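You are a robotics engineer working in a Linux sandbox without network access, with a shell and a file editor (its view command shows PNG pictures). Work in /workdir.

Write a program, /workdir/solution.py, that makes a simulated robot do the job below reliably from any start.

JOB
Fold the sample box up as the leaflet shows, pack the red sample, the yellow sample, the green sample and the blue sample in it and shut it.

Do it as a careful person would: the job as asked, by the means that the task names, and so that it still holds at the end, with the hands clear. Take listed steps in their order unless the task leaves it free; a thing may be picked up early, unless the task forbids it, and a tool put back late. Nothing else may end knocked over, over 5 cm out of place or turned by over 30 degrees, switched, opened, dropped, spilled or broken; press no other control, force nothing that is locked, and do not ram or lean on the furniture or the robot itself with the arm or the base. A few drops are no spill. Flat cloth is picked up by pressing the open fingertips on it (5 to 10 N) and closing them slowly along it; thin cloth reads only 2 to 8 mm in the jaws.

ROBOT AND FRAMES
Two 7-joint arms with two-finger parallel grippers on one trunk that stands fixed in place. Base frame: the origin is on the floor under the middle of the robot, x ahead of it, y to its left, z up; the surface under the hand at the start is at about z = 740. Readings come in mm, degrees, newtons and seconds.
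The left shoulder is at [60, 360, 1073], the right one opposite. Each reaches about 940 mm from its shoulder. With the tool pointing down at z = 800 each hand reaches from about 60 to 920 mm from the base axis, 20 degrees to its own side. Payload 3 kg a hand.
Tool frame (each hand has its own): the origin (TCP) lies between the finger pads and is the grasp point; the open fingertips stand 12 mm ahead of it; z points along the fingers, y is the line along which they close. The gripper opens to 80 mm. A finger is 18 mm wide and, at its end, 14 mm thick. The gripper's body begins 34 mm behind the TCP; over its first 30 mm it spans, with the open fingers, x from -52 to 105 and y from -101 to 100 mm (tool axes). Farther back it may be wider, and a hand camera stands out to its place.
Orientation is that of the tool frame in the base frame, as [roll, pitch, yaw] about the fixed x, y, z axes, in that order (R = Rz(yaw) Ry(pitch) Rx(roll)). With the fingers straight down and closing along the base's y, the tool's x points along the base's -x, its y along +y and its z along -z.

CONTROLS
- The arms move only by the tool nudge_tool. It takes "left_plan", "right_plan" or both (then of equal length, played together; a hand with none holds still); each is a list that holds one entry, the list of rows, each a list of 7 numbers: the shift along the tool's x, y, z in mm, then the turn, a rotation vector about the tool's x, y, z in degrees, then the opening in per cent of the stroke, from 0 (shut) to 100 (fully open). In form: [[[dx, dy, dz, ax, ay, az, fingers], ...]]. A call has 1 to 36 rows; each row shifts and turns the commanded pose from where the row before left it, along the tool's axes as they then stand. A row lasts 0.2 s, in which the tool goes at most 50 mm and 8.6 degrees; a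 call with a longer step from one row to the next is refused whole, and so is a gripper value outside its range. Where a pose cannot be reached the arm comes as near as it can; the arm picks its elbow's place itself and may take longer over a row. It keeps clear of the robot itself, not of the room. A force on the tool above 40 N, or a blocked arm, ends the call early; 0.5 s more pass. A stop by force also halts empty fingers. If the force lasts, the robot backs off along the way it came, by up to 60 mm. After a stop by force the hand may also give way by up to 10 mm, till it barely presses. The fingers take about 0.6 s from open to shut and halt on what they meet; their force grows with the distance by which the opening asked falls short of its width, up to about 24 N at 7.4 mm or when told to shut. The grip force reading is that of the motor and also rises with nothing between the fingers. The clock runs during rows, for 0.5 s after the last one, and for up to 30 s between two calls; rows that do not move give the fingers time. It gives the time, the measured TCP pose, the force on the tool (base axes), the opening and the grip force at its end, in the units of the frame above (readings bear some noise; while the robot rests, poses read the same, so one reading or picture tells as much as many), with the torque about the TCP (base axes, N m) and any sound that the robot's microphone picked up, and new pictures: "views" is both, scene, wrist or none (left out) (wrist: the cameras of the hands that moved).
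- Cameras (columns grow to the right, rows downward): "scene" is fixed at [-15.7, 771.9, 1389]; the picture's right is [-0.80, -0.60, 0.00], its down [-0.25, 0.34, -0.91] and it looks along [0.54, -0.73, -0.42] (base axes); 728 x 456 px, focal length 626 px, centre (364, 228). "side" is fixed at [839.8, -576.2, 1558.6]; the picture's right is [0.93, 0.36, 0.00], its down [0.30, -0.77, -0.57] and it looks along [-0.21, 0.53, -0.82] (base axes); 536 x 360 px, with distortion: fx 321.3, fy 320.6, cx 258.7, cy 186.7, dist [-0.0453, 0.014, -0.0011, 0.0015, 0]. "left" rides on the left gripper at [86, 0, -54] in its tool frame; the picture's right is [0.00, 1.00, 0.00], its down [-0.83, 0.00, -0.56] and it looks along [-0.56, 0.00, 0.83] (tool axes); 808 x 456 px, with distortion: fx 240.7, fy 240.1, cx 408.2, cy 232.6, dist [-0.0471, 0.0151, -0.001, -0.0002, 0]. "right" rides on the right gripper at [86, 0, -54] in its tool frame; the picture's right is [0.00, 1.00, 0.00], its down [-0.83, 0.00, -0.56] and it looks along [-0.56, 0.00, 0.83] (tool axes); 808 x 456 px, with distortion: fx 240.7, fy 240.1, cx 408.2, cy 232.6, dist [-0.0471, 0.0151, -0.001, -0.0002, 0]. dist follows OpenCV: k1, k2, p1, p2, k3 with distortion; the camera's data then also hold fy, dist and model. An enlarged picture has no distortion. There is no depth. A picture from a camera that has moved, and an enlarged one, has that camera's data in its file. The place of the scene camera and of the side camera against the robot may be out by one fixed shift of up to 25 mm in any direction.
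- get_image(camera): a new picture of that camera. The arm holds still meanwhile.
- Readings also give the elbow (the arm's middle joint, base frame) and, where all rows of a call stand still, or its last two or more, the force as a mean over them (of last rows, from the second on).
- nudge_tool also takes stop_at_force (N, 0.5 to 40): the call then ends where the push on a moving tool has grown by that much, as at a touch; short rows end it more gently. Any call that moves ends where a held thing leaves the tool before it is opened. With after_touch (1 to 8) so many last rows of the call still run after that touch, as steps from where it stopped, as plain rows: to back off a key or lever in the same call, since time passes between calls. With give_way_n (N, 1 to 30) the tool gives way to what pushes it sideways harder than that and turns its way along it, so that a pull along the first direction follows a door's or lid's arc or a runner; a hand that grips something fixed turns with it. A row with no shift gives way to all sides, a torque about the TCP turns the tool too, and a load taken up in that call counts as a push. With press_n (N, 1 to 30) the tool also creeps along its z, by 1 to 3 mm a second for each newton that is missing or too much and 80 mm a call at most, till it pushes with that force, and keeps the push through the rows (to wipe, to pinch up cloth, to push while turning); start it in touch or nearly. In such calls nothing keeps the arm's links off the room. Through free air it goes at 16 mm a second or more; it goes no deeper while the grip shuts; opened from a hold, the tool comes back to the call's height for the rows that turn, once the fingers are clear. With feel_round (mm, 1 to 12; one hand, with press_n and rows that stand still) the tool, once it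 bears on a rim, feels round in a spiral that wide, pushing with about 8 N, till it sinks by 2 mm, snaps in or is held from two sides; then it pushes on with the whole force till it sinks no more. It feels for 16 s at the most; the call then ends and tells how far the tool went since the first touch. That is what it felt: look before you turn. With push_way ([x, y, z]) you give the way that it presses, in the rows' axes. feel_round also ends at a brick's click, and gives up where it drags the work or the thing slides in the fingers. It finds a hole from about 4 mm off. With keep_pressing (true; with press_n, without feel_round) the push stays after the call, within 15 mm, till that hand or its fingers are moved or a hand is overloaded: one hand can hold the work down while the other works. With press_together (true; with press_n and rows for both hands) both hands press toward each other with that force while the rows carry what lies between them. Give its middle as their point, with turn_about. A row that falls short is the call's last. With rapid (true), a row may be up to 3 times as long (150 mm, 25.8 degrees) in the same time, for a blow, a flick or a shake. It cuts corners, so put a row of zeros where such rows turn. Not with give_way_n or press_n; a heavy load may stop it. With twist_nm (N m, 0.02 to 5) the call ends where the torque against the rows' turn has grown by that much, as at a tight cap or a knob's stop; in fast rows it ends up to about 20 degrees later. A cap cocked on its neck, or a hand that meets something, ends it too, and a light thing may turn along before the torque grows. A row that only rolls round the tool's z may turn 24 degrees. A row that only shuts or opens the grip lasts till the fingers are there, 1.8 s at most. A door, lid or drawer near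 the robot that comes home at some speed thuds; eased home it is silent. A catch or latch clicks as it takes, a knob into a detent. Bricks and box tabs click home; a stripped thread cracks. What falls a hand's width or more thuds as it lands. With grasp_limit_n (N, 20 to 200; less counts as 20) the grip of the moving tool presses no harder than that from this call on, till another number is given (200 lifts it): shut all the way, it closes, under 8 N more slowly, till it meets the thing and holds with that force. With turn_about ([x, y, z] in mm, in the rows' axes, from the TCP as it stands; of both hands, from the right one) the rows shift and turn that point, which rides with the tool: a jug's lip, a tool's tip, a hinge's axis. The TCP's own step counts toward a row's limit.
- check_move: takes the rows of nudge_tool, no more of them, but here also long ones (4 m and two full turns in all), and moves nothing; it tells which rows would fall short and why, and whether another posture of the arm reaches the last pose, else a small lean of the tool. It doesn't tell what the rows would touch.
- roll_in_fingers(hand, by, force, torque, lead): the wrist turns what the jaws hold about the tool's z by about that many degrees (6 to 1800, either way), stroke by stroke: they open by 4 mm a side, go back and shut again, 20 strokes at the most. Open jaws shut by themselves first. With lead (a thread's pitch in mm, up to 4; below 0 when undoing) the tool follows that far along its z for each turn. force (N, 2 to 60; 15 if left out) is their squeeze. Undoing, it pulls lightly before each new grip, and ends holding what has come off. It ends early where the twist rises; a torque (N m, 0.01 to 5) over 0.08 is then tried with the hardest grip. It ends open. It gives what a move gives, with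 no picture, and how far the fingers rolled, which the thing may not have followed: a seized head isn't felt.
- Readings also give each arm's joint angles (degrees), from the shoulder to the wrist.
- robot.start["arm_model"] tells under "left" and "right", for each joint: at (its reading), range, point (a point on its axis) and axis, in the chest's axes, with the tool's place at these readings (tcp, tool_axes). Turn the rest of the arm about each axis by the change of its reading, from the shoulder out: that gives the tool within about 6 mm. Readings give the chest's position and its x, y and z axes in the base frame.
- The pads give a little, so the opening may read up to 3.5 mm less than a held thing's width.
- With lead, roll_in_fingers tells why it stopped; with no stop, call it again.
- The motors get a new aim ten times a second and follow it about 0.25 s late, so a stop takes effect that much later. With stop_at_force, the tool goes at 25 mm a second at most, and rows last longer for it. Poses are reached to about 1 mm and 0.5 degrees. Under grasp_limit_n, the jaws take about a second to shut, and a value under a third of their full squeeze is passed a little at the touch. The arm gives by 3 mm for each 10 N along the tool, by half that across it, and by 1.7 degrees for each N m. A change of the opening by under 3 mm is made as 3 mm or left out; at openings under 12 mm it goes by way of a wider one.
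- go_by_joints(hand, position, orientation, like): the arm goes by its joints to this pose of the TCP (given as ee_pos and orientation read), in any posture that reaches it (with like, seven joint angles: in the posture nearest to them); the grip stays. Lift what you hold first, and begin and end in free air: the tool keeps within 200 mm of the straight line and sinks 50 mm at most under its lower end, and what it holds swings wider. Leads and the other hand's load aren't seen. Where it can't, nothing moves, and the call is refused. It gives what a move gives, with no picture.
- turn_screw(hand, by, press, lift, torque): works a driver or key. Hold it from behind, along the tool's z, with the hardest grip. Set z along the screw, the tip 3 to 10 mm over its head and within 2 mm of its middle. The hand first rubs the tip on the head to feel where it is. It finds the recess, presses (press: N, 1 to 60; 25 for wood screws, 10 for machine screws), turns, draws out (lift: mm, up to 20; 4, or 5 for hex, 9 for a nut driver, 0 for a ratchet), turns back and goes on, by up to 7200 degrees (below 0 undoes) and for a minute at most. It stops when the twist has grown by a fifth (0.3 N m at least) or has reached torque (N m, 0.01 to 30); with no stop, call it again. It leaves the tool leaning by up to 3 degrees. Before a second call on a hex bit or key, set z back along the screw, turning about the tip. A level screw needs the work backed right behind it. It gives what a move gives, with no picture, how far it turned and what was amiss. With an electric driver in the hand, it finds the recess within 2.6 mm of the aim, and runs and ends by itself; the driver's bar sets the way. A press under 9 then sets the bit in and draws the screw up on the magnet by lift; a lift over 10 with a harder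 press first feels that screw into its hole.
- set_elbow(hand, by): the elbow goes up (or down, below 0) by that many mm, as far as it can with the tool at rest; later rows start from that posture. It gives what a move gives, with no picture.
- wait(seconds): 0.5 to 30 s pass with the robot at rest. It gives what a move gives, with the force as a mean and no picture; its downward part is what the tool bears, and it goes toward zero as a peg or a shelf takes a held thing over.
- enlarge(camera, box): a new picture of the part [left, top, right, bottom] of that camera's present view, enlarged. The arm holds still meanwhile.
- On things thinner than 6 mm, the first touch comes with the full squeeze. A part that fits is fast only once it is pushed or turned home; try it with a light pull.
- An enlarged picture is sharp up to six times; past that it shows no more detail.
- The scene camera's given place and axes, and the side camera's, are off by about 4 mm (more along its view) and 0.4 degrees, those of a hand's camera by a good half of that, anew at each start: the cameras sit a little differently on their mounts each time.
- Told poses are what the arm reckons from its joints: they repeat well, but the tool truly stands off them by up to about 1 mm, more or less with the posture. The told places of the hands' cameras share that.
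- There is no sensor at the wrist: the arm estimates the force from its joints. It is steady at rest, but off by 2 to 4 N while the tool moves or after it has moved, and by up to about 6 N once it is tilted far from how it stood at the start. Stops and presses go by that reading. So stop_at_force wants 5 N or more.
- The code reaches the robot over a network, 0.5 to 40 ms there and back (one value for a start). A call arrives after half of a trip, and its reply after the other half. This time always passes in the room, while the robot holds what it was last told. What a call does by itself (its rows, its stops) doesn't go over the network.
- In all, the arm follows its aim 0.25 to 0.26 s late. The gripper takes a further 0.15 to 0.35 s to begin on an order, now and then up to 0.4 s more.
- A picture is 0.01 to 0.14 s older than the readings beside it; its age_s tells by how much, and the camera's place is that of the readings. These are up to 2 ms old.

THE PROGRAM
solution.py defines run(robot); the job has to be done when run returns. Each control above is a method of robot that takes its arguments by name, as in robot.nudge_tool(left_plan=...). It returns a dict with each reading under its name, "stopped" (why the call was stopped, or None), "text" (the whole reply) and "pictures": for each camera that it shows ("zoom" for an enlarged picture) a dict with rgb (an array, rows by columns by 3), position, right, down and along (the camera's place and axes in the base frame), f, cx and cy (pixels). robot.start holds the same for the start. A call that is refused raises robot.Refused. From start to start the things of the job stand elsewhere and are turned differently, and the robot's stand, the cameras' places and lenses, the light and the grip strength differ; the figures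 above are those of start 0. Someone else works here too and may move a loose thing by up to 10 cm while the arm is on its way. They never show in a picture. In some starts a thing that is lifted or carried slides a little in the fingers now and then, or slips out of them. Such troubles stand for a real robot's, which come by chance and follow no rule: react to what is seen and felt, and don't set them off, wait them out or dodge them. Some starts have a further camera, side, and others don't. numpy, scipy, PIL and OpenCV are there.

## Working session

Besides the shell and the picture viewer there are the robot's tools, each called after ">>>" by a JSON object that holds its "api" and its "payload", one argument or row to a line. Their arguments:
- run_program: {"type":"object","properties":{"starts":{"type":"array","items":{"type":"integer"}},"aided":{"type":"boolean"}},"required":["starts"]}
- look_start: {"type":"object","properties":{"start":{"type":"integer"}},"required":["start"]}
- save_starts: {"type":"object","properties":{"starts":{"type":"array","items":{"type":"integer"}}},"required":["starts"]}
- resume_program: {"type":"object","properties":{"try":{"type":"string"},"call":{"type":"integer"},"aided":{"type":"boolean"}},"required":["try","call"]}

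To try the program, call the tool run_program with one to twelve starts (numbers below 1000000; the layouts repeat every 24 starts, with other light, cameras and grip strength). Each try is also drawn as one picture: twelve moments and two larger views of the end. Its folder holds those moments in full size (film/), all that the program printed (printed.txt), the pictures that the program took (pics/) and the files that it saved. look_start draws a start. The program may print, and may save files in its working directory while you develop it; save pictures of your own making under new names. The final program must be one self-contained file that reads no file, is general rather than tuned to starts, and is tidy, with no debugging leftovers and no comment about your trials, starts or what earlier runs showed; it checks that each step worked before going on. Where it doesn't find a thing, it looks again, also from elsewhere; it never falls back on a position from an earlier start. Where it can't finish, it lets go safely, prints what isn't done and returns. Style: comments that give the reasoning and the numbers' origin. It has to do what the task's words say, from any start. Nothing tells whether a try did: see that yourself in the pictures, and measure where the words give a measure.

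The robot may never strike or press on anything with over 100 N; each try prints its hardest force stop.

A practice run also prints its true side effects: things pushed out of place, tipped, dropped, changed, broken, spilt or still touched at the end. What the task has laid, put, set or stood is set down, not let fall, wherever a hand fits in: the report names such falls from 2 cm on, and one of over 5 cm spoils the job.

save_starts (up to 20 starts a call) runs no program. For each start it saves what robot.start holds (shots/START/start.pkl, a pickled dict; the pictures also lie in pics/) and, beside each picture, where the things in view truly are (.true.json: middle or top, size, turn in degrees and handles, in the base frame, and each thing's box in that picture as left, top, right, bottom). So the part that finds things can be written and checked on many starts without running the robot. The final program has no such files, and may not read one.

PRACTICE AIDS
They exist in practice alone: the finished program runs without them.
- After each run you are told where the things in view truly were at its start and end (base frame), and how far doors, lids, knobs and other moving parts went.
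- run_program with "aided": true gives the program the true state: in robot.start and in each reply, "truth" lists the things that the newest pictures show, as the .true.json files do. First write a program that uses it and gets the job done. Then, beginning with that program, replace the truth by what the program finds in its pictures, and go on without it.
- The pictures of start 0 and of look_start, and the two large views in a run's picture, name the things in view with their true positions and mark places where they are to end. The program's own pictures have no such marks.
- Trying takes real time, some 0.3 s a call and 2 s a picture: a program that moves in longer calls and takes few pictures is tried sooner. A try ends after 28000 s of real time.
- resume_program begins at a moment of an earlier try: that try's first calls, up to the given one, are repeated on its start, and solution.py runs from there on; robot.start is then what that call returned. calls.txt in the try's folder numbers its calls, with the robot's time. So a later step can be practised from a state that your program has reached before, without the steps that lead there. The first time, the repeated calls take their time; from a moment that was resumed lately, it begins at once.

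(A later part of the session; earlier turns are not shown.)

```bash
cd /workdir; cat src/00_head.py src/10_geometry.py src/20_box.py
```

```text
"""Fold the sample box, pack the four samples and shut the lid."""

import re

import cv2
import numpy as np
from scipy import ndimage
from scipy.spatial.transform import Rotation

# ---------------------------------------------------------------------------
# Geometry helpers (mm and degrees throughout)
# ---------------------------------------------------------------------------

X, Y, Z = np.eye(3)
DOWN = np.diag([-1.0, 1.0, -1.0])  # fingers straight down, closing along y


class Trouble(Exception):
    """A step could not be done."""


def vec(*parts):
    return np.array(parts, float)


def unit(v):
    v = np.asarray(v, float)
    return v / np.linalg.norm(v)


def cos_sin(deg):
    return np.cos(np.radians(deg)), np.sin(np.radians(deg))


def rot(axis, deg):
    x, y, z = unit(axis)
    k = np.array([[0, -z, y], [z, 0, -x], [-y, x, 0]])
    c, s = cos_sin(deg)
    return np.eye(3) + s * k + (1 - c) * k @ k


def wrap(deg, period=360.0):
    return (deg + period / 2) % period - period / 2


def tool(yaw, lean=0.0, toward=X):
    """Fingers down, turned by yaw, then the wrist leant toward a direction."""
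    upright = rot(Z, yaw) @ DOWN
    return rot(np.cross(Z, toward), lean) @ upright if lean else upright


def lattice(*ranges):
    """Every combination of these values, one to a row."""
    return np.stack(np.meshgrid(*ranges), -1).reshape(-1, len(ranges))


def sweep(path, start, end, steps):
    """path(*values) at even steps after the start values up to the end."""
    start, end = np.atleast_1d(start), np.atleast_1d(end)
    return [path(*(start + (end - start) * k / steps)) for k in range(1, steps + 1)]


class Solid:
    """A convex prism: an outline in its own x-y plane between two heights."""

    def __init__(self, outline, low, high):
        outline = np.array(outline, float)
        side = np.roll(outline, -1, 0) - outline
        if np.sum(outline[:, 0] * side[:, 1] - outline[:, 1] * side[:, 0]) < 0:
            outline = outline[::-1]
            side = np.roll(outline, -1, 0) - outline
        out = np.c_[side[:, 1], -side[:, 0]] / np.linalg.norm(side, axis=1)[:, None]
        self.outline = outline
        self.normals = np.vstack([Z, -Z, np.c_[out, np.zeros(len(out))]])
        self.offsets = np.r_[high, -low, np.sum(out * outline, 1)]
        self.cut = np.zeros(len(self.normals), bool)  # faces that are cut edges of card

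    def holds(self, points):
        return np.all(points @ self.normals.T <= self.offsets, 1)

    def hit(self, eye, rays):
        """How far along each ray it is entered (inf: missed), and by which face."""
        speed = rays @ self.normals.T
        speed[np.abs(speed) < 1e-9] = 1e-9
        reach = (self.offsets - self.normals @ eye) / speed
        entering = np.where(speed < 0, reach, -np.inf)
        enter = entering.max(1)
        leave = np.where(speed > 0, reach, np.inf).min(1)
        return np.where((enter < leave) & (enter > 0), enter, np.inf), entering.argmax(1)


def block(x0, x1, y0, y1, z0, z1):
    return Solid([(x0, y0), (x1, y0), (x1, y1), (x0, y1)], z0, z1)
# ---------------------------------------------------------------------------
# The box: a tree of flat panels joined by creases
#
# Box frame: origin on the table under the middle of the base, u along the long
# walls (away from the robot), v toward the front wall, z up. All lengths are
# those of the flat blank, measured in straightened pictures of it.
# ---------------------------------------------------------------------------

CARD = 3.0        # thickness; the creases lie in its middle
HALF_U = 91.5     # creases of the sides
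HALF_V = 71.5     # creases of the front and back wall
EAR_V = 68.5      # creases of the ears
WALL = 45.5       # height of the front and back wall, crease to crease
SIDE = 44.6       # a side, crease to edge
WALL_TOP = 6.0    # the strip over which the inner wall rolls
INNER = 43.2      # the inner wall without its tabs
LID_V = -117.2    # crease of the lid
FLAP_V = -249.7   # crease of the lid's flap
LID_U = 87.5      # creases of the lid's wings
FLAP = 37.0       # the flap, crease to edge
RIM = 48.5        # height of the locked front wall


class Panel:
    def __init__(self, parent, hinge, outward, *outlines):
        self.parent = parent
        self.hinge = vec(*hinge, 0)
        self.axis = np.cross(vec(*outward, 0), Z)
        self.solids = [Solid(o, -CARD / 2, CARD / 2) for o in outlines]


def both_halves(*points):
    return list(points) + [(-u, v) for u, v in reversed(points)]


def make_panels():
    top = HALF_V + WALL
    inner = top + WALL_TOP
    end = inner + INNER
    tabs = [[(s * 32.7, end), (s * 67.5, end), (s * 65.5, end + 3.1), (s * 34.7, end + 3.1)]
            for s in (-1, 1)]
    panels = {
        "base": Panel(None, (0, 0), (0, 1), both_halves((HALF_U, -HALF_V), (HALF_U, HALF_V))),
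        "front": Panel("base", (0, HALF_V), (0, 1), both_halves((92.6, HALF_V), (92.6, top))),
        "top": Panel("front", (0, top), (0, 1), both_halves((88.4, top), (88.4, inner))),
        "inner": Panel("top", (0, inner), (0, 1), both_halves((88.4, inner), (85.4, end)), *tabs),
        "back": Panel("base", (0, -HALF_V), (0, -1), both_halves((HALF_U, -HALF_V), (HALF_U, LID_V))),
        "lid": Panel("back", (0, LID_V), (0, -1), both_halves((LID_U, LID_V), (LID_U, FLAP_V))),
        "flap": Panel("lid", (0, FLAP_V), (0, -1), both_halves((81.9, FLAP_V), (70.6, FLAP_V - FLAP))),
    }
    wing = [(87.5, -122.8), (94.1, -124.2), (101.6, -128.9), (109.4, -137.6),
            (116.7, -148.8), (124.1, -163.4), (124.1, -228.6), (87.5, -242.6)]
    for s in (-1, 1):
        u0, u1 = s * HALF_U, s * (HALF_U + SIDE)
        panels["side", s] = Panel("base", (u0, 0), (s, 0),
                                  [(u0, -EAR_V), (u1, -EAR_V), (u1, EAR_V), (u0, EAR_V)])
        for t, tip in ((1, 127.0), (-1, 120.5)):
            ear = [(94.4, EAR_V), (134.2, EAR_V), (134.2, tip - 20), (124.2, tip), (94.4, tip)]
            panels["ear", s, t] = Panel(("side", s), (0, t * EAR_V), (0, t),
                                        [(s * u, t * v) for u, v in ear])
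        panels["wing", s] = Panel("lid", (s * LID_U, 0), (s, 0), [(s * u, v) for u, v in wing])
    return panels


PANELS = make_panels()
SIDES = [("side", s) for s in (-1, 1)]
EARS = [("ear", s, t) for t in (-1, 1) for s in (-1, 1)]
WINGS = [("wing", s) for s in (-1, 1)]


def unfold(angles):
    """Where each panel lies in the box frame: {name: (rotation, shift)}."""
    frames = {None: (np.eye(3), vec(0, 0, CARD / 2))}
    for name, panel in PANELS.items():
        turn, shift = frames[panel.parent]
        own = rot(panel.axis, angles.get(name, 0.0))
        frames[name] = turn @ own, shift + turn @ (panel.hinge - own @ panel.hinge)
    del frames[None]
    return frames


def on_panel(name, angles, point):
    turn, shift = unfold(angles)[name]
    return turn @ vec(*point) + shift


def in_blank(points):
    return np.any([s.holds(points) for p in PANELS.values() for s in p.solids], 0)


def make_rims(spacing=4.0):
    """Points on the box's edges: panel, point, direction along the edge, face.

    A cut edge has points on both faces (+1, -1), with the card to the left of the
    direction as seen from that face. A crease has them on its axis (face 0), once in
    each direction, since either side of it may turn out to be the box's outline.
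    """
    rims = []
    for index, panel in enumerate(PANELS.values()):
        for solid in panel.solids:
            corners = np.c_[solid.outline, np.zeros(len(solid.outline))]
            for k, (a, b) in enumerate(zip(corners, np.roll(corners, -1, 0)), 2):
                count = max(1, int(np.linalg.norm(b - a) / spacing))
                points = a + (np.arange(count)[:, None] + 0.5) / count * (b - a)
                cut = ~in_blank(points + solid.normals[k])
                solid.cut[k] = cut.mean() > 0.5
                hinged = panel.parent and np.linalg.norm(np.cross(a + b - 2 * panel.hinge, panel.axis)) < 0.1
                for s in (1, -1):
                    rims += [(index, p + s * CARD / 2 * Z, s * unit(b - a), s) for p in points[cut]]
                    rims += [(index, p, s * unit(b - a), 0) for p in points[~cut] if hinged]
    return [np.array(column) for column in zip(*rims)]


RIM_PANEL, RIM_POINT, RIM_ALONG, RIM_FACE = make_rims()


def rims_carried_by(creases):
    """Which rim points move when one of these creases turns."""
    carried = set(creases)
    for name, panel in PANELS.items():
        if panel.parent in carried:
            carried.add(name)
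    return np.array([name in carried for name in PANELS])[RIM_PANEL]


class Box:
    """What is known of the box: x, y, z, yaw of its frame and every crease's angle."""

    def __init__(self, state):
        self.state = dict(state)

    def __getitem__(self, key):
        return self.state.get(key, 0.0)

    def changed(self, changes):
        return Box({**self.state, **changes})

    @property
    def axes(self):
        return rot(Z, self["yaw"])

    @property
    def origin(self):
        return vec(self["x"], self["y"], self["z"])

    def to_base(self, points):
        return np.asarray(points, float) @ self.axes.T + self.origin

    def from_base(self, points):
        return (np.asarray(points, float) - self.origin) @ self.axes

    def frames(self):
        axes = self.axes
        return {name: (axes @ turn, axes @ shift + self.origin)
                for name, (turn, shift) in unfold(self.state).items()}

    def rims(self, which):
        """Base-frame points, edge directions and face normals of these rim points."""
        turns, shifts = (np.array(c)[RIM_PANEL[which]] for c in zip(*self.frames().values()))
        return (np.einsum("nij,nj->ni", turns, RIM_POINT[which]) + shifts,
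                np.einsum("nij,nj->ni", turns, RIM_ALONG[which]),
                turns[:, :, 2] * RIM_FACE[which, None])

    def solids(self):
        return [(solid, *frame, name) for name, frame in self.frames().items()
                for solid in PANELS[name].solids]
```

```bash
cd /workdir; cat src/60_rig.py
```

```text
# ---------------------------------------------------------------------------
# Moving the arms
#
# A waypoint is (position, axes, opening in mm) in the box frame; None keeps a part
# as it is. The two arms reckon their places up to 3 mm apart, so the right arm sets
# the frame and the left one gets an offset.
# ---------------------------------------------------------------------------

HANDS = ("left", "right")
OTHER = {"left": "right", "right": "left"}
SHOULDER = {"left": vec(60, 360, 1073), "right": vec(60, -360, 1073)}
YAW_MIDDLE = {"left": -88, "right": 68}  # the last joint turns 165 degrees either way of this
TIP = 12.0          # fingertips ahead of the TCP
FINGER = 13.2       # a fingertip's thickness
FINGER_HALF = 8.75  # half its width
STIFFNESS = 2.3     # N for each mm that the aim lies under a surface
STAY = (None, None, None)


class Slipped(Trouble):
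    """What the hand carried has left it."""


def lean_and_yaw(hand, axes):
    """Split an orientation into a lean (rotation vector) and a yaw within the wrist's range."""
    back = -axes[:, 2]
    across = np.cross(Z, back)
    size = np.linalg.norm(across)
    lean = across / size * np.arctan2(size, back[2]) if size > 1e-9 else np.zeros(3)
    upright = Rotation.from_rotvec(-lean).as_matrix() @ axes @ DOWN
    yaw = np.degrees(np.arctan2(upright[1, 0], upright[0, 0]))
    return lean, YAW_MIDDLE[hand] + wrap(yaw - YAW_MIDDLE[hand])


def rows_needed(hand, start, end, step, turn):
    (lean0, yaw0), (lean1, yaw1) = lean_and_yaw(hand, start[1]), lean_and_yaw(hand, end[1])
    angle = np.degrees(np.linalg.norm(lean1 - lean0)) + abs(yaw1 - yaw0)
    return int(max(1, np.ceil(np.linalg.norm(end[0] - start[0]) / step), np.ceil(angle / turn)))


def between(hand, start, end, count):
    """Poses from start to end; the yaw goes the way that stays within the wrist's range."""
    (lean0, yaw0), (lean1, yaw1) = lean_and_yaw(hand, start[1]), lean_and_yaw(hand, end[1])
    return [(start[0] + (end[0] - start[0]) * f,
             Rotation.from_rotvec(lean0 + (lean1 - lean0) * f).as_matrix() @ tool(yaw0 + (yaw1 - yaw0) * f),
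             end[2]) for f in np.arange(1, count + 1) / count]


def as_rows(start, poses):
    return [[float(n) for n in (*(a[1].T @ (b[0] - a[0])),
                                *Rotation.from_matrix(a[1].T @ b[1]).as_rotvec(degrees=True), b[2] / 0.8)]
            for a, b in zip([start] + poses, poses)]


def tip_drop(axes):
    """From the TCP to the lowest line of the fingertips, for a hand that leans edgewise."""
    return axes @ vec(-7.5 * np.clip(axes[2, 0] * 50, -1, 1), 0, TIP)


class Rig:
    def __init__(self, robot):
        self.robot = robot
        self.reading = robot.start
        self.box = Box({})
        self.mount = {hand: np.zeros(8) for hand in HANDS}
        self.sink = {hand: 0.0 for hand in HANDS}  # how much too high each arm reckons itself
        self.aim = {hand: (*self.told(hand), float(np.clip(self.width(hand), 0, 80))) for hand in HANDS}
        self.clicks = 0

    # -- readings --

    def note(self, reply):
        if "left_ee_pos" in reply:
            self.reading = reply
        self.clicks += sum(line.count("click") for line in reply["text"].splitlines()
                           if line.startswith("heard"))
        return reply

    def told(self, hand):
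        return (vec(*self.reading[hand + "_ee_pos"]),
                Rotation.from_euler("xyz", self.reading[hand + "_orientation"], degrees=True).as_matrix())

    def offset(self, hand):
        return vec(*self.mount[hand][6:], -self.sink[hand])

    def at(self, hand):
        """The measured TCP in the box frame."""
        return self.box.from_base(self.told(hand)[0] + self.offset(hand))

    def aimed(self, hand):
        """The commanded waypoint."""
        position, axes, opening = self.aim[hand]
        return self.box.from_base(position + self.offset(hand)), self.box.axes.T @ axes, opening

    def width(self, hand):
        return self.reading[hand + "_width"]

    def force(self, hand):
        return self.box.axes.T @ vec(*self.reading[hand + "_ft_force"])

    def local(self, position, axes, opening=None):
        """A waypoint from a pose in the base frame."""
        return self.box.from_base(position), self.box.axes.T @ axes, opening

    def view(self, hand):
        picture = self.note(self.robot.get_image(camera=hand))["pictures"][hand]
        own, other = ((self.told(h)[0] + self.offset(h), self.told(h)[1], self.width(h))
                      for h in (hand, OTHER[hand]))
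        return View(picture, self.mount[hand], own, other)

    def wait(self, seconds):
        self.note(self.robot.wait(seconds=seconds))

    # -- motion --

    def sync(self, hand):
        """Count further rows from where the hand really is, which cancels its lag."""
        self.aim[hand] = (*self.told(hand), self.aim[hand][2])

    def resolve(self, hand, waypoint, last):
        position, axes, opening = waypoint
        return (last[0] if position is None else self.box.to_base(position) - self.offset(hand),
                last[1] if axes is None else self.box.axes @ axes,
                last[2] if opening is None else float(opening))

    def paths(self, routes, step, turn):
        """One pose for each row; hands that move together reach their waypoints together."""
        paths = {hand: [self.aim[hand]] for hand in routes}
        for waypoints in zip(*routes.values()):
            ends = {h: self.resolve(h, w, paths[h][-1]) for h, w in zip(routes, waypoints)}
            count = max(rows_needed(h, paths[h][-1], ends[h], step, turn) for h in routes)
            for hand in routes:
                paths[hand] += between(hand, paths[hand][-1], ends[hand], count)
        return {hand: path[1:] for hand, path in paths.items()}

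    def go_both(self, routes, step=40, turn=8, hold=0, carrying=False, **options):
        """Move through waypoints at step mm a row, then stand for hold rows.

        Returns whether a touch asked for with stop_at_force has ended the move.
        """
        paths = {h: path + path[-1:] * hold for h, path in self.paths(routes, step, turn).items()}
        resumed = 0
        while all(paths.values()):
            plans = {h + "_plan": [as_rows(self.aim[h], path[:36])] for h, path in paths.items()}
            reply = self.note(self.robot.nudge_tool(**plans, **options))
            stopped, done = reply["stopped"], 36
            fell_short = "short by" in reply["text"]
            for hand, path in paths.items():
                self.aim[hand] = path[:36][-1]
                position, axes = self.told(hand)
                off = np.linalg.norm(position - self.aim[hand][0])
                twisted = np.degrees(Rotation.from_matrix(axes.T @ self.aim[hand][1]).magnitude())
                if stopped or fell_short or "press_n" in options:
                    self.sync(hand)
                if fell_short and not stopped and (off > 12 or twisted > 4):
                    raise Trouble(f"the {hand} hand cannot reach its place")
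            if stopped and "left the tool" in stopped:
                if carrying:
                    raise Slipped(stopped)
                # Card that slides off a finger is reported like a lost load: carry on.
                resumed += 1
                row = re.search(r"row (\d+)", stopped)
                done = int(row.group(1)) - 1 if row else 0
                if resumed > 8:
                    raise Trouble(stopped)
            elif stopped and "stop_at_force" in options:
                return True
            elif stopped:
                raise Trouble(stopped)
            paths = {hand: path[done:] for hand, path in paths.items()}
        return False

    def go(self, hand, *waypoints, **options):
        return self.go_both({hand: waypoints}, **options)

    def shift(self, hand, by, **options):
        return self.go(hand, (self.aimed(hand)[0] + by, None, None), **options)

    def grip(self, hand, opening, **options):
        self.go(hand, (None, None, opening), hold=3, **options)

    def rise(self, hand, height, **options):
        """Straight up, so that no finger drags over the card."""
        self.shift(hand, max(0.0, height - self.aimed(hand)[0][2]) * Z, **options)

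    def hover(self, hand, waypoint, height, **options):
        """Up, then across to stand over a waypoint."""
        here, (position, axes, opening) = self.aimed(hand)[0], waypoint
        height = max(height, position[2])
        self.go(hand, (vec(*here[:2], max(height, here[2])), None, None),
                (vec(*position[:2], height), axes, opening), **options)

    def descend(self, hand, waypoint, slow=15, **options):
        """Down onto a waypoint; a quick move overshoots by 2 mm, so the end is slow."""
        position, axes, opening = waypoint
        above = min(self.aimed(hand)[0][2], position[2] + slow)
        self.go(hand, (vec(*position[:2], above), axes, opening), step=25, **options)
        self.sync(hand)
        self.go(hand, waypoint, step=5, **options)

    def way(self, hand, direction):
        return [float(n) for n in self.aimed(hand)[1].T @ unit(direction)]
```

```bash
cd /workdir; cat src/70_look.py src/75_fold.py src/90_run.py
```

```text
# ---------------------------------------------------------------------------
# Looking
# ---------------------------------------------------------------------------

PLACE = {"x": 4, "y": 4, "yaw": 2}


def borne_out(box, views, which=ALL_RIMS):
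    """A right fit finds about nine edge points in ten, a wrong one under half."""
    found, expected = support(box, views, which)
    return expected >= 25 and found > 0.6 * expected


def fit_box(box, views, scans):
    """The box as these views show it, or None. scans maps doubtful creases to their ranges."""
    sure = ALL_RIMS[~rims_carried_by(scans)]
    for search in (False, True):
        if search:
            box = relocate(box, views, 120, 120, 40)
        box = refine(box, views, PLACE, which=sure)
        fit = box
        for name, (low, high) in scans.items():
            fit = scan_crease(fit, views, name, low, high)
        creases = {name: 3 for name in fit.state if name in PANELS}
        fit = refine(fit, views, {**PLACE, **creases}, (4, 3, 2))
        if borne_out(fit, views):
            return fit
    return None


def glance(rig, hands, scans=None):
    """Bring the box up to date from where the hands are. Returns how far it moved, or None."""
    box = fit_box(rig.box, [rig.view(hand) for hand in hands], scans or {})
    if box is None:
        return None
    marks = [(0, -150, 0), (0, 150, 0)]
    moved = np.linalg.norm(box.to_base(marks) - rig.box.to_base(marks), axis=1).max()
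    rig.box = box
    return moved


def stand_clear(rig, hand):
    """Up and to the hand's own side, over nothing that stands tall."""
    side = 1 if hand == "left" else -1
    rig.rise(hand, 150)
    place = vec(520, rig.box["y"] + 30 + side * 300, rig.box["z"] + 260)
    rig.hover(hand, rig.local(place, DOWN), 0)


def inspect(rig, scans=None, height=190):
    """Look the whole box over with the right hand's camera, from more sides if need be."""
    stand_clear(rig, "left")
    views = []
    for yaw in (0, 90, 180, 45):
        rig.hover("right", (vec(-20, -50, height), tool(yaw), 80), height, hold=1)
        views.insert(0, rig.view("right"))
        box = fit_box(rig.box, views[:2], scans or {}) if len(views) > 1 else None
        if box:
            rig.box = box
            return
    raise Trouble("the box is not to be seen")


def come_over(rig, hand, waypoint, height=110):
    """Stand over a waypoint and look once more, since the box may have been moved meanwhile."""
    for _ in range(3):
        rig.hover(hand, waypoint, height, hold=1)
        moved = glance(rig, [hand])
        if moved is None or moved < 5:
            return


def hold_down(rig, hand, u, v, axes, opening=80, newtons=25, top=CARD, height=110):
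    """Pin the card with the fingertips, and stay so: the arm is a spring."""
    touch = vec(u, v, top) - tip_drop(axes)
    come_over(rig, hand, (touch, axes, opening), height)
    rig.descend(hand, (touch + 2 * Z, axes, opening))
    rig.go(hand, (touch - newtons / STIFFNESS * Z, None, None), step=3, hold=1)
    if abs(rig.at(hand)[2] - touch[2]) > 4:
        raise Trouble(f"the {hand} hand does not find the card where it should be")


def feel_height(rig, hand, u, v, axes):
    """How much higher than reckoned the flat card lies, by a touch."""
    come_over(rig, hand, (vec(u, v, 40), axes, 80), 90)
    rig.go(hand, (vec(u, v, 40), None, None), step=25)
    if not rig.go(hand, (vec(u, v, -10), None, None), step=3, stop_at_force=7):
        raise Trouble("no table under the box")
    rig.shift(hand, -4 * Z, step=2, hold=1)
    error = rig.at(hand)[2] - TIP - CARD
    rig.rise(hand, 90)
    return error


def calibrate(rig, hand, position, yaws):
    """Views of the flat blank with the wrist turned, which part the camera's errors from its place."""
    views = []
    for yaw in yaws:
        rig.hover(hand, (position, tool(yaw), 80), position[2], hold=1)
        views.append(rig.view(hand))
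    return views


def fit_camera(rig, hand, views):
    """Fit a hand's camera and the blank together; None if they do not agree in every view."""
    box = refine(rig.box, views, {"x": 10, "y": 10, "yaw": 3}, (12, 8, 5, 3, 2), [rig.mount[hand]])
    if all(borne_out(box, [view]) for view in views):
        return box
    rig.mount[hand][:] = 0
    return None


def find_blank(rig):
    """Find the flat blank, which lies in front of the right arm with its lid to the right."""
    for x, y in ((560, -300), (560, -150), (620, -420)):
        rig.go_both({"left": [rig.local(vec(560, y + 450, 1050), DOWN, 80)],
                     "right": [rig.local(vec(x, y, 1050), DOWN, 80)]}, hold=1)
        views = [rig.view("right"), rig.view("left")]
        guess = Box({"x": x + 120, "y": y + 150, "z": rig.box["z"], "yaw": 0})
        box = relocate(guess, views[:1], 150, 280, 45)
        found, expected = support(box, views[:1], reach=5.0)
        if found > 0.6 * expected > 60:
            rig.box = box
            return views
    raise Trouble("the flat box is not to be seen")


def survey(rig):
    """Find the blank, the table's height and both cameras' errors. Returns the views from above."""
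    rig.box = Box({"z": 740.0})  # the height given for the table, until it has been touched
    for _ in range(3):
        overview = find_blank(rig)
        stand_clear(rig, "left")
        views = calibrate(rig, "right", vec(-20, -50, 180), (0, 180, 90))
        box = fit_camera(rig, "right", views)
        if box is None:
            continue
        rig.box = box
        rig.box = box.changed({"z": box["z"] + feel_height(rig, "right", 0, 0, tool(90))})
        rig.box = fit_camera(rig, "right", views) or rig.box
        stand_clear(rig, "right")
        box = fit_camera(rig, "left", calibrate(rig, "left", vec(-70, 150, 180), (0, -180, -90)))
        if box is not None and np.linalg.norm(rig.box.origin - box.origin) < 7:
            rig.mount["left"][6:] += (rig.box.origin - box.origin)[:2]
            return overview
    raise Trouble("the cameras' pictures of the flat box do not agree")
# ---------------------------------------------------------------------------
# Folding the tray: sides, ears, front wall
#
# A crease springs back: held for 8 s it keeps about 0.59 of the angle it was bent to,
# so each one is bent well past where it is to stand. One hand pins the card meanwhile.
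# ---------------------------------------------------------------------------

SET_TIME = 8.0


def let_go(rig):
    """Lift both hands straight off the card, opening any that pinches it."""
    for hand in HANDS:
        rig.sync(hand)
        if rig.aim[hand][2] < rig.width(hand) - 2:
            rig.grip(hand, min(80, rig.width(hand) + 30))
    for hand in sorted(HANDS, key=lambda hand: -rig.at(hand)[2]):
        rig.rise(hand, max(150, rig.at(hand)[2] + 20), step=15)


def insist(rig, what, step, done, tries=3):
    """Repeat a step until what is seen after it is as it should be."""
    for _ in range(tries):
        if done():
            return
        try:
            step()
        except Trouble as trouble:
            print(f"{what}: {trouble}")
            let_go(rig)
    if not done():
        raise Trouble(what)


def step_off(rig, worker, height=65):
    """The working hand leaves sideways first: rising, the holder would meet its forearm."""
    rig.rise(worker, height, step=20)
    rig.shift(worker, vec(0, 110 if worker == "left" else -110, 30))
    rig.rise(OTHER[worker], 110, step=20)


def slide_blank(rig, work):
    """Drag the blank to the work place under the fingertips, which grip better than the table.

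    One hand shifts it; turning takes two, set wide apart. Either creeps by a fifth.
    """
    for _ in range(6):
        gap = work.origin - rig.box.origin
        turn = wrap(work["yaw"] - rig.box["yaw"])
        if np.linalg.norm(gap) < 6 and abs(turn) < 1.5:
            return
        if np.linalg.norm(gap) > 25 or abs(turn) < 1.5:
            stand_clear(rig, "left")
            hold_down(rig, "right", 0, 0, tool(90), newtons=12)
            rig.shift("right", 1.15 * (work.origin - rig.box.origin) @ rig.box.axes, step=8)
            hands, changes = ["right"], {"x": work["x"], "y": work["y"]}
        else:
            hold_down(rig, "right", 0, -140, tool(90), newtons=12)
            hold_down(rig, "left", 0, 140, tool(-90), newtons=12)
            gap = (work.origin - rig.box.origin) @ rig.box.axes
            turn = wrap(work["yaw"] - rig.box["yaw"])

            def route(hand):
                position, axes, _ = rig.aimed(hand)
                return sweep(lambda f: (rot(Z, f * turn) @ position + f * gap, rot(Z, f * turn) @ axes, None),
                             0, 1.1, 4)

            rig.go_both({hand: route(hand) for hand in HANDS}, step=6, turn=3)
            hands, changes = HANDS, {key: work[key] for key in PLACE}
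        rig.go_both({hand: [(rig.aimed(hand)[0] + 100 * Z, None, None)] for hand in hands}, step=20)
        rig.box = rig.box.changed(changes)
        inspect(rig)
    raise Trouble("the blank does not come to the work place")


def buckle_up(rig, hand, toward, radius):
    """Raise a flat panel by its cut edge, against which a fingertip stands on the table.

    No finger gets under card that lies flat, but pressed edge-on with 12 N the card
    sticks to the finger and follows it round an arc about the crease.
    """
    press = {"press_n": 12, "push_way": rig.way(hand, toward), "keep_pressing": True}
    rig.go(hand, STAY, hold=6, **press)
    start = rig.aimed(hand)[0]

    def arc(angle):
        c, s = cos_sin(angle)
        return start + radius * ((1 - c) * toward + s * Z), None, None

    rig.go(hand, *sweep(arc, 0, 63, 21), hold=10, **press)


def raise_side(rig, s):
    name = ("side", s)
    axes = tool(90, 12, -Y)  # leaning away from the other arm

    def pusher(out, z):
        """The finger's outer face so far beyond the crease, its tip so high."""
        return vec(s * (HALF_U + out + FINGER), -55, z + 0.2) - tip_drop(axes), axes, 0

    def against(angle):
        """The fingertip's edge on the side's outer face, 33 mm from the crease."""
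        c, n = cos_sin(angle)
        return pusher(33 * c + CARD / 2 * n, CARD / 2 + 33 * n - CARD / 2 * c)

    rig.hover("right", pusher(56, 0), 110)
    hold_down(rig, "left", -s * 20, 58, tool(-90, 8, Y))
    glance(rig, ["right"])
    for _ in range(3):
        if rig.box[name] > 20:
            break
        # Aimed a little low, the tip stands firmly on the table, or past its edge under the card.
        rig.descend("right", pusher(51, -2.5))
        buckle_up(rig, "right", -s * X, SIDE)
        rig.hover("right", pusher(58, 0), 80, hold=1)
        rig.box = rig.box.changed({name: 30})
        glance(rig, ["right"], {name: (-2, 100)})
    rig.descend("right", pusher(58, 15))
    rig.go("right", *(pusher(*p) for p in ((56, 4), (38, 4), (30, 14), (20, 24), (10, 30))),
           *sweep(against, 70, 130, 6), step=5)
    rig.go("right", *sweep(against, 130, 168, 6), step=4)
    rig.wait(SET_TIME)
    rig.go("right", *sweep(against, 168, 80, 8), pusher(25, 36), step=10)
    step_off(rig, "right")
    # Bent this far, the side drags its ears over the flat walls, which splays them.
    rig.box = rig.box.changed({name: 86, ("ear", s, 1): -13, ("ear", s, -1): -13})
    inspect(rig, {name: (-2, 110)})


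def turn_ear(rig, s, t):
    """Sweep an ear round with the edge of one pad of the open hand."""
    name = ("ear", s, t)
    hinge, sense = vec(s * HALF_U, t * EAR_V, 19), s * t
    # At the front the camera is turned away from the other hand.
    axes = tool(-30 * sense + 180 * (s > 0 and t > 0))
    pad = np.sign(rot(Z, sense * 60) @ (s * X) @ axes[:, 1])
    corners = lattice([-FINGER_HALF, FINGER_HALF], [pad * 40, pad * (40 + FINGER)], [0]) @ axes.T

    def against(angle, gap=0.0):
        turn = rot(Z, sense * angle)
        along, outward = turn @ (t * Y), turn @ (s * X)
        return hinge + 38 * along + (CARD / 2 + gap) * outward - corners[np.argmin(corners @ outward)], axes, 80

    start = min(rig.box[name], 60) - 15
    rig.hover("right", (vec(s * 100, -60, 0), axes, 80), 110)
    hold_down(rig, "left", -s * 48 * (t > 0), 160, tool(-90, 14, Y), opening=50)
    rig.go("right", (vec(s * 100, -60, 70), None, None))
    come_over(rig, "right", against(start, 4), 70)
    rig.descend("right", against(start, 4), slow=20)
    # A long hold would let the side sag, which the ear's crease pulls on.
    rig.go("right", *sweep(against, start, 150, 18), step=10)
    rig.wait(1)
    rig.go("right", *sweep(against, 150, 60, 6), step=15)
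    step_off(rig, "right")
    rig.box = rig.box.changed({name: 81})
    inspect(rig, {name: (-40, 130)})


def inner_wall_end(front, roll):
    """The (v, z) of the inner wall's outer face at its end; its upper crease takes 3/4 of the roll."""
    angles = {"front": front, "top": 0.75 * roll, "inner": 0.25 * roll}
    return on_panel("inner", angles, (0, HALF_V + WALL + WALL_TOP + INNER, -CARD / 2))[1:]


def outer_finger(v, z, opening):
    """The left hand with the outer face of its finger on the box's side at v, its tip z high."""
    return vec(0, v + FINGER + opening / 2, z + TIP), tool(0), opening


def lift_inner_wall(rig):
    rig.hover("left", outer_finger(172, 0, 0), 110)
    hold_down(rig, "right", 0, -150, tool(90))
    glance(rig, ["left"])
    rig.descend("left", outer_finger(172, 0, 0))
    buckle_up(rig, "left", -Y, 47)
    here = rig.aimed("left")[0]
    rig.go("left", (here + vec(0, 5, 15), None, None), (here + vec(0, 60, 15), None, None), step=10)
    rig.sync("left")
    rig.rise("right", 110, step=20)
    rig.box = rig.box.changed({"top": 21})
    inspect(rig, {"top": (-4, 70)})


def raise_front(rig):
    """Push the front wall up by the inner wall's end, along a path on which that does not slip."""
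    def against(front, roll, opening):
        v, z = inner_wall_end(front, roll)
        return outer_finger(v, max(2, z - 12), opening)

    rig.hover("left", outer_finger(174, 4, 0), 110)
    hold_down(rig, "right", 0, -58, tool(90, 6, -Y))
    glance(rig, ["left"])
    rig.descend("left", outer_finger(174, 4, 0))
    # Opening the hand moves its palm away from the wall's end and from the other hand.
    path = ((0, 28, 0), (11, 32, 0), (22, 38, 14), (32, 45, 26), (45, 50, 38), (60, 55, 38), (72, 55, 38))
    rig.go("left", *(against(*p) for p in path), step=5)
    rig.wait(5)
    rig.go("left", against(60, 50, 38), outer_finger(150, 80, 38), step=10)
    rig.rise("right", 110, step=20)
    rig.box = rig.box.changed({"front": 39, "top": 23, "inner": 1})
    inspect(rig, {"front": (-2, 80)})


def roll_inner_wall(rig):
    """Roll the inner wall over the ears and squeeze it till its tabs stand over their slots."""
    def fork(inner, outer, z):
        """The pads at these v, the TCP so high."""
        return vec(0, (inner + outer) / 2, z), None, outer - inner

    rig.hover("left", outer_finger(150, 72, 38), 120)
    hold_down(rig, "right", 0, -125, tool(90))
    glance(rig, ["left"])
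    rig.descend("left", outer_finger(150, 72, 38))
    # Pressing down rather than in keeps the front wall near 80 degrees and bends the
    # upper crease. Further in, the wall would push the ears into the inner wall's way.
    path = ((110, 72), (92, 76), (75, 76), (62, 72), (54, 66), (50, 60), (48, 54), (47, 48))
    rig.go("left", *(outer_finger(v, z, 38) for v, z in path), step=5)
    # The outer finger now backs the front wall while the other bends the second crease,
    # then takes a new, low hold and draws the tabs along the base.
    path = ((54, 88, 58), (47, 84, 55), (45, 80, 50), (46, 77, 44), (49, 75, 38), (53, 75, 33),
            (44, 76, 32), (34, 76, 28), (34, 76, 22), (38, 75, 19), (44, 74, 18),
            (50, 74, 17), (56, 73.5, 17), (62, 73.5, 17), (68, 73.5, 17))
    for p in path:
        rig.go("left", fork(*p), step=3, hold=3)
    rig.grip("left", 0)
    # The tabs scrape along the base and come in slowly, till the three layers measure 9.3 mm.
    for _ in range(15):
        if rig.width("left") < 9.8:
            break
        rig.go("left", STAY, hold=10)
    # With the grip eased to 9 N the palm presses the wall's top down past the fingers.
    rig.shift("left", -5 * Z, step=3, hold=5)
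    rig.go("left", (None, None, 6), hold=8)
    rig.shift("left", -9 * Z, step=3, hold=6)
    rig.go("left", (rig.aimed("left")[0] + 12 * Z, None, 50), hold=3)
    rig.rise("left", 110, step=20)
    rig.rise("right", 110, step=20)
    rig.box = rig.box.changed({"front": 89.5, "top": 79, "inner": 100, **dict.fromkeys(SIDES, 90),
                               ("ear", 1, 1): 90, ("ear", -1, 1): 90})
    inspect(rig, {"front": (20, 95)})


def press_tabs_home(rig):
    """Press on the wall's top with 20 N; each tab clicks."""
    stand_clear(rig, "right")
    come_over(rig, "left", (vec(0, 68, 63), tool(0), 0), 110)
    rig.descend("left", (vec(0, 68, 63), tool(0), 0))
    rig.go("left", (vec(0, 68, 48), None, None), step=2, hold=3)
    rig.rise("left", 110, step=20)
    rig.box = rig.box.changed({"top": 87, "inner": 92})


def fold_tray(rig):
    for s in (1, -1):
        insist(rig, "raising a side", lambda: raise_side(rig, s), lambda: rig.box["side", s] > 78)
    for name in EARS:
        insist(rig, "turning an ear in", lambda: turn_ear(rig, *name[1:]), lambda: rig.box[name] > 68)
    insist(rig, "lifting the inner wall", lambda: lift_inner_wall(rig), lambda: rig.box["top"] > 12)
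    insist(rig, "raising the front wall", lambda: raise_front(rig), lambda: rig.box["front"] > 25)
    insist(rig, "rolling the inner wall in", lambda: roll_inner_wall(rig), lambda: rig.box["front"] > 84)
    insist(rig, "locking the front wall", lambda: press_tabs_home(rig), lambda: rig.clicks > 0)
class Job:
    def __init__(self, robot):
        self.rig = Rig(robot)
        self.table = self.work = None
        self.samples = {}


def run(robot):
    job = Job(robot)
```

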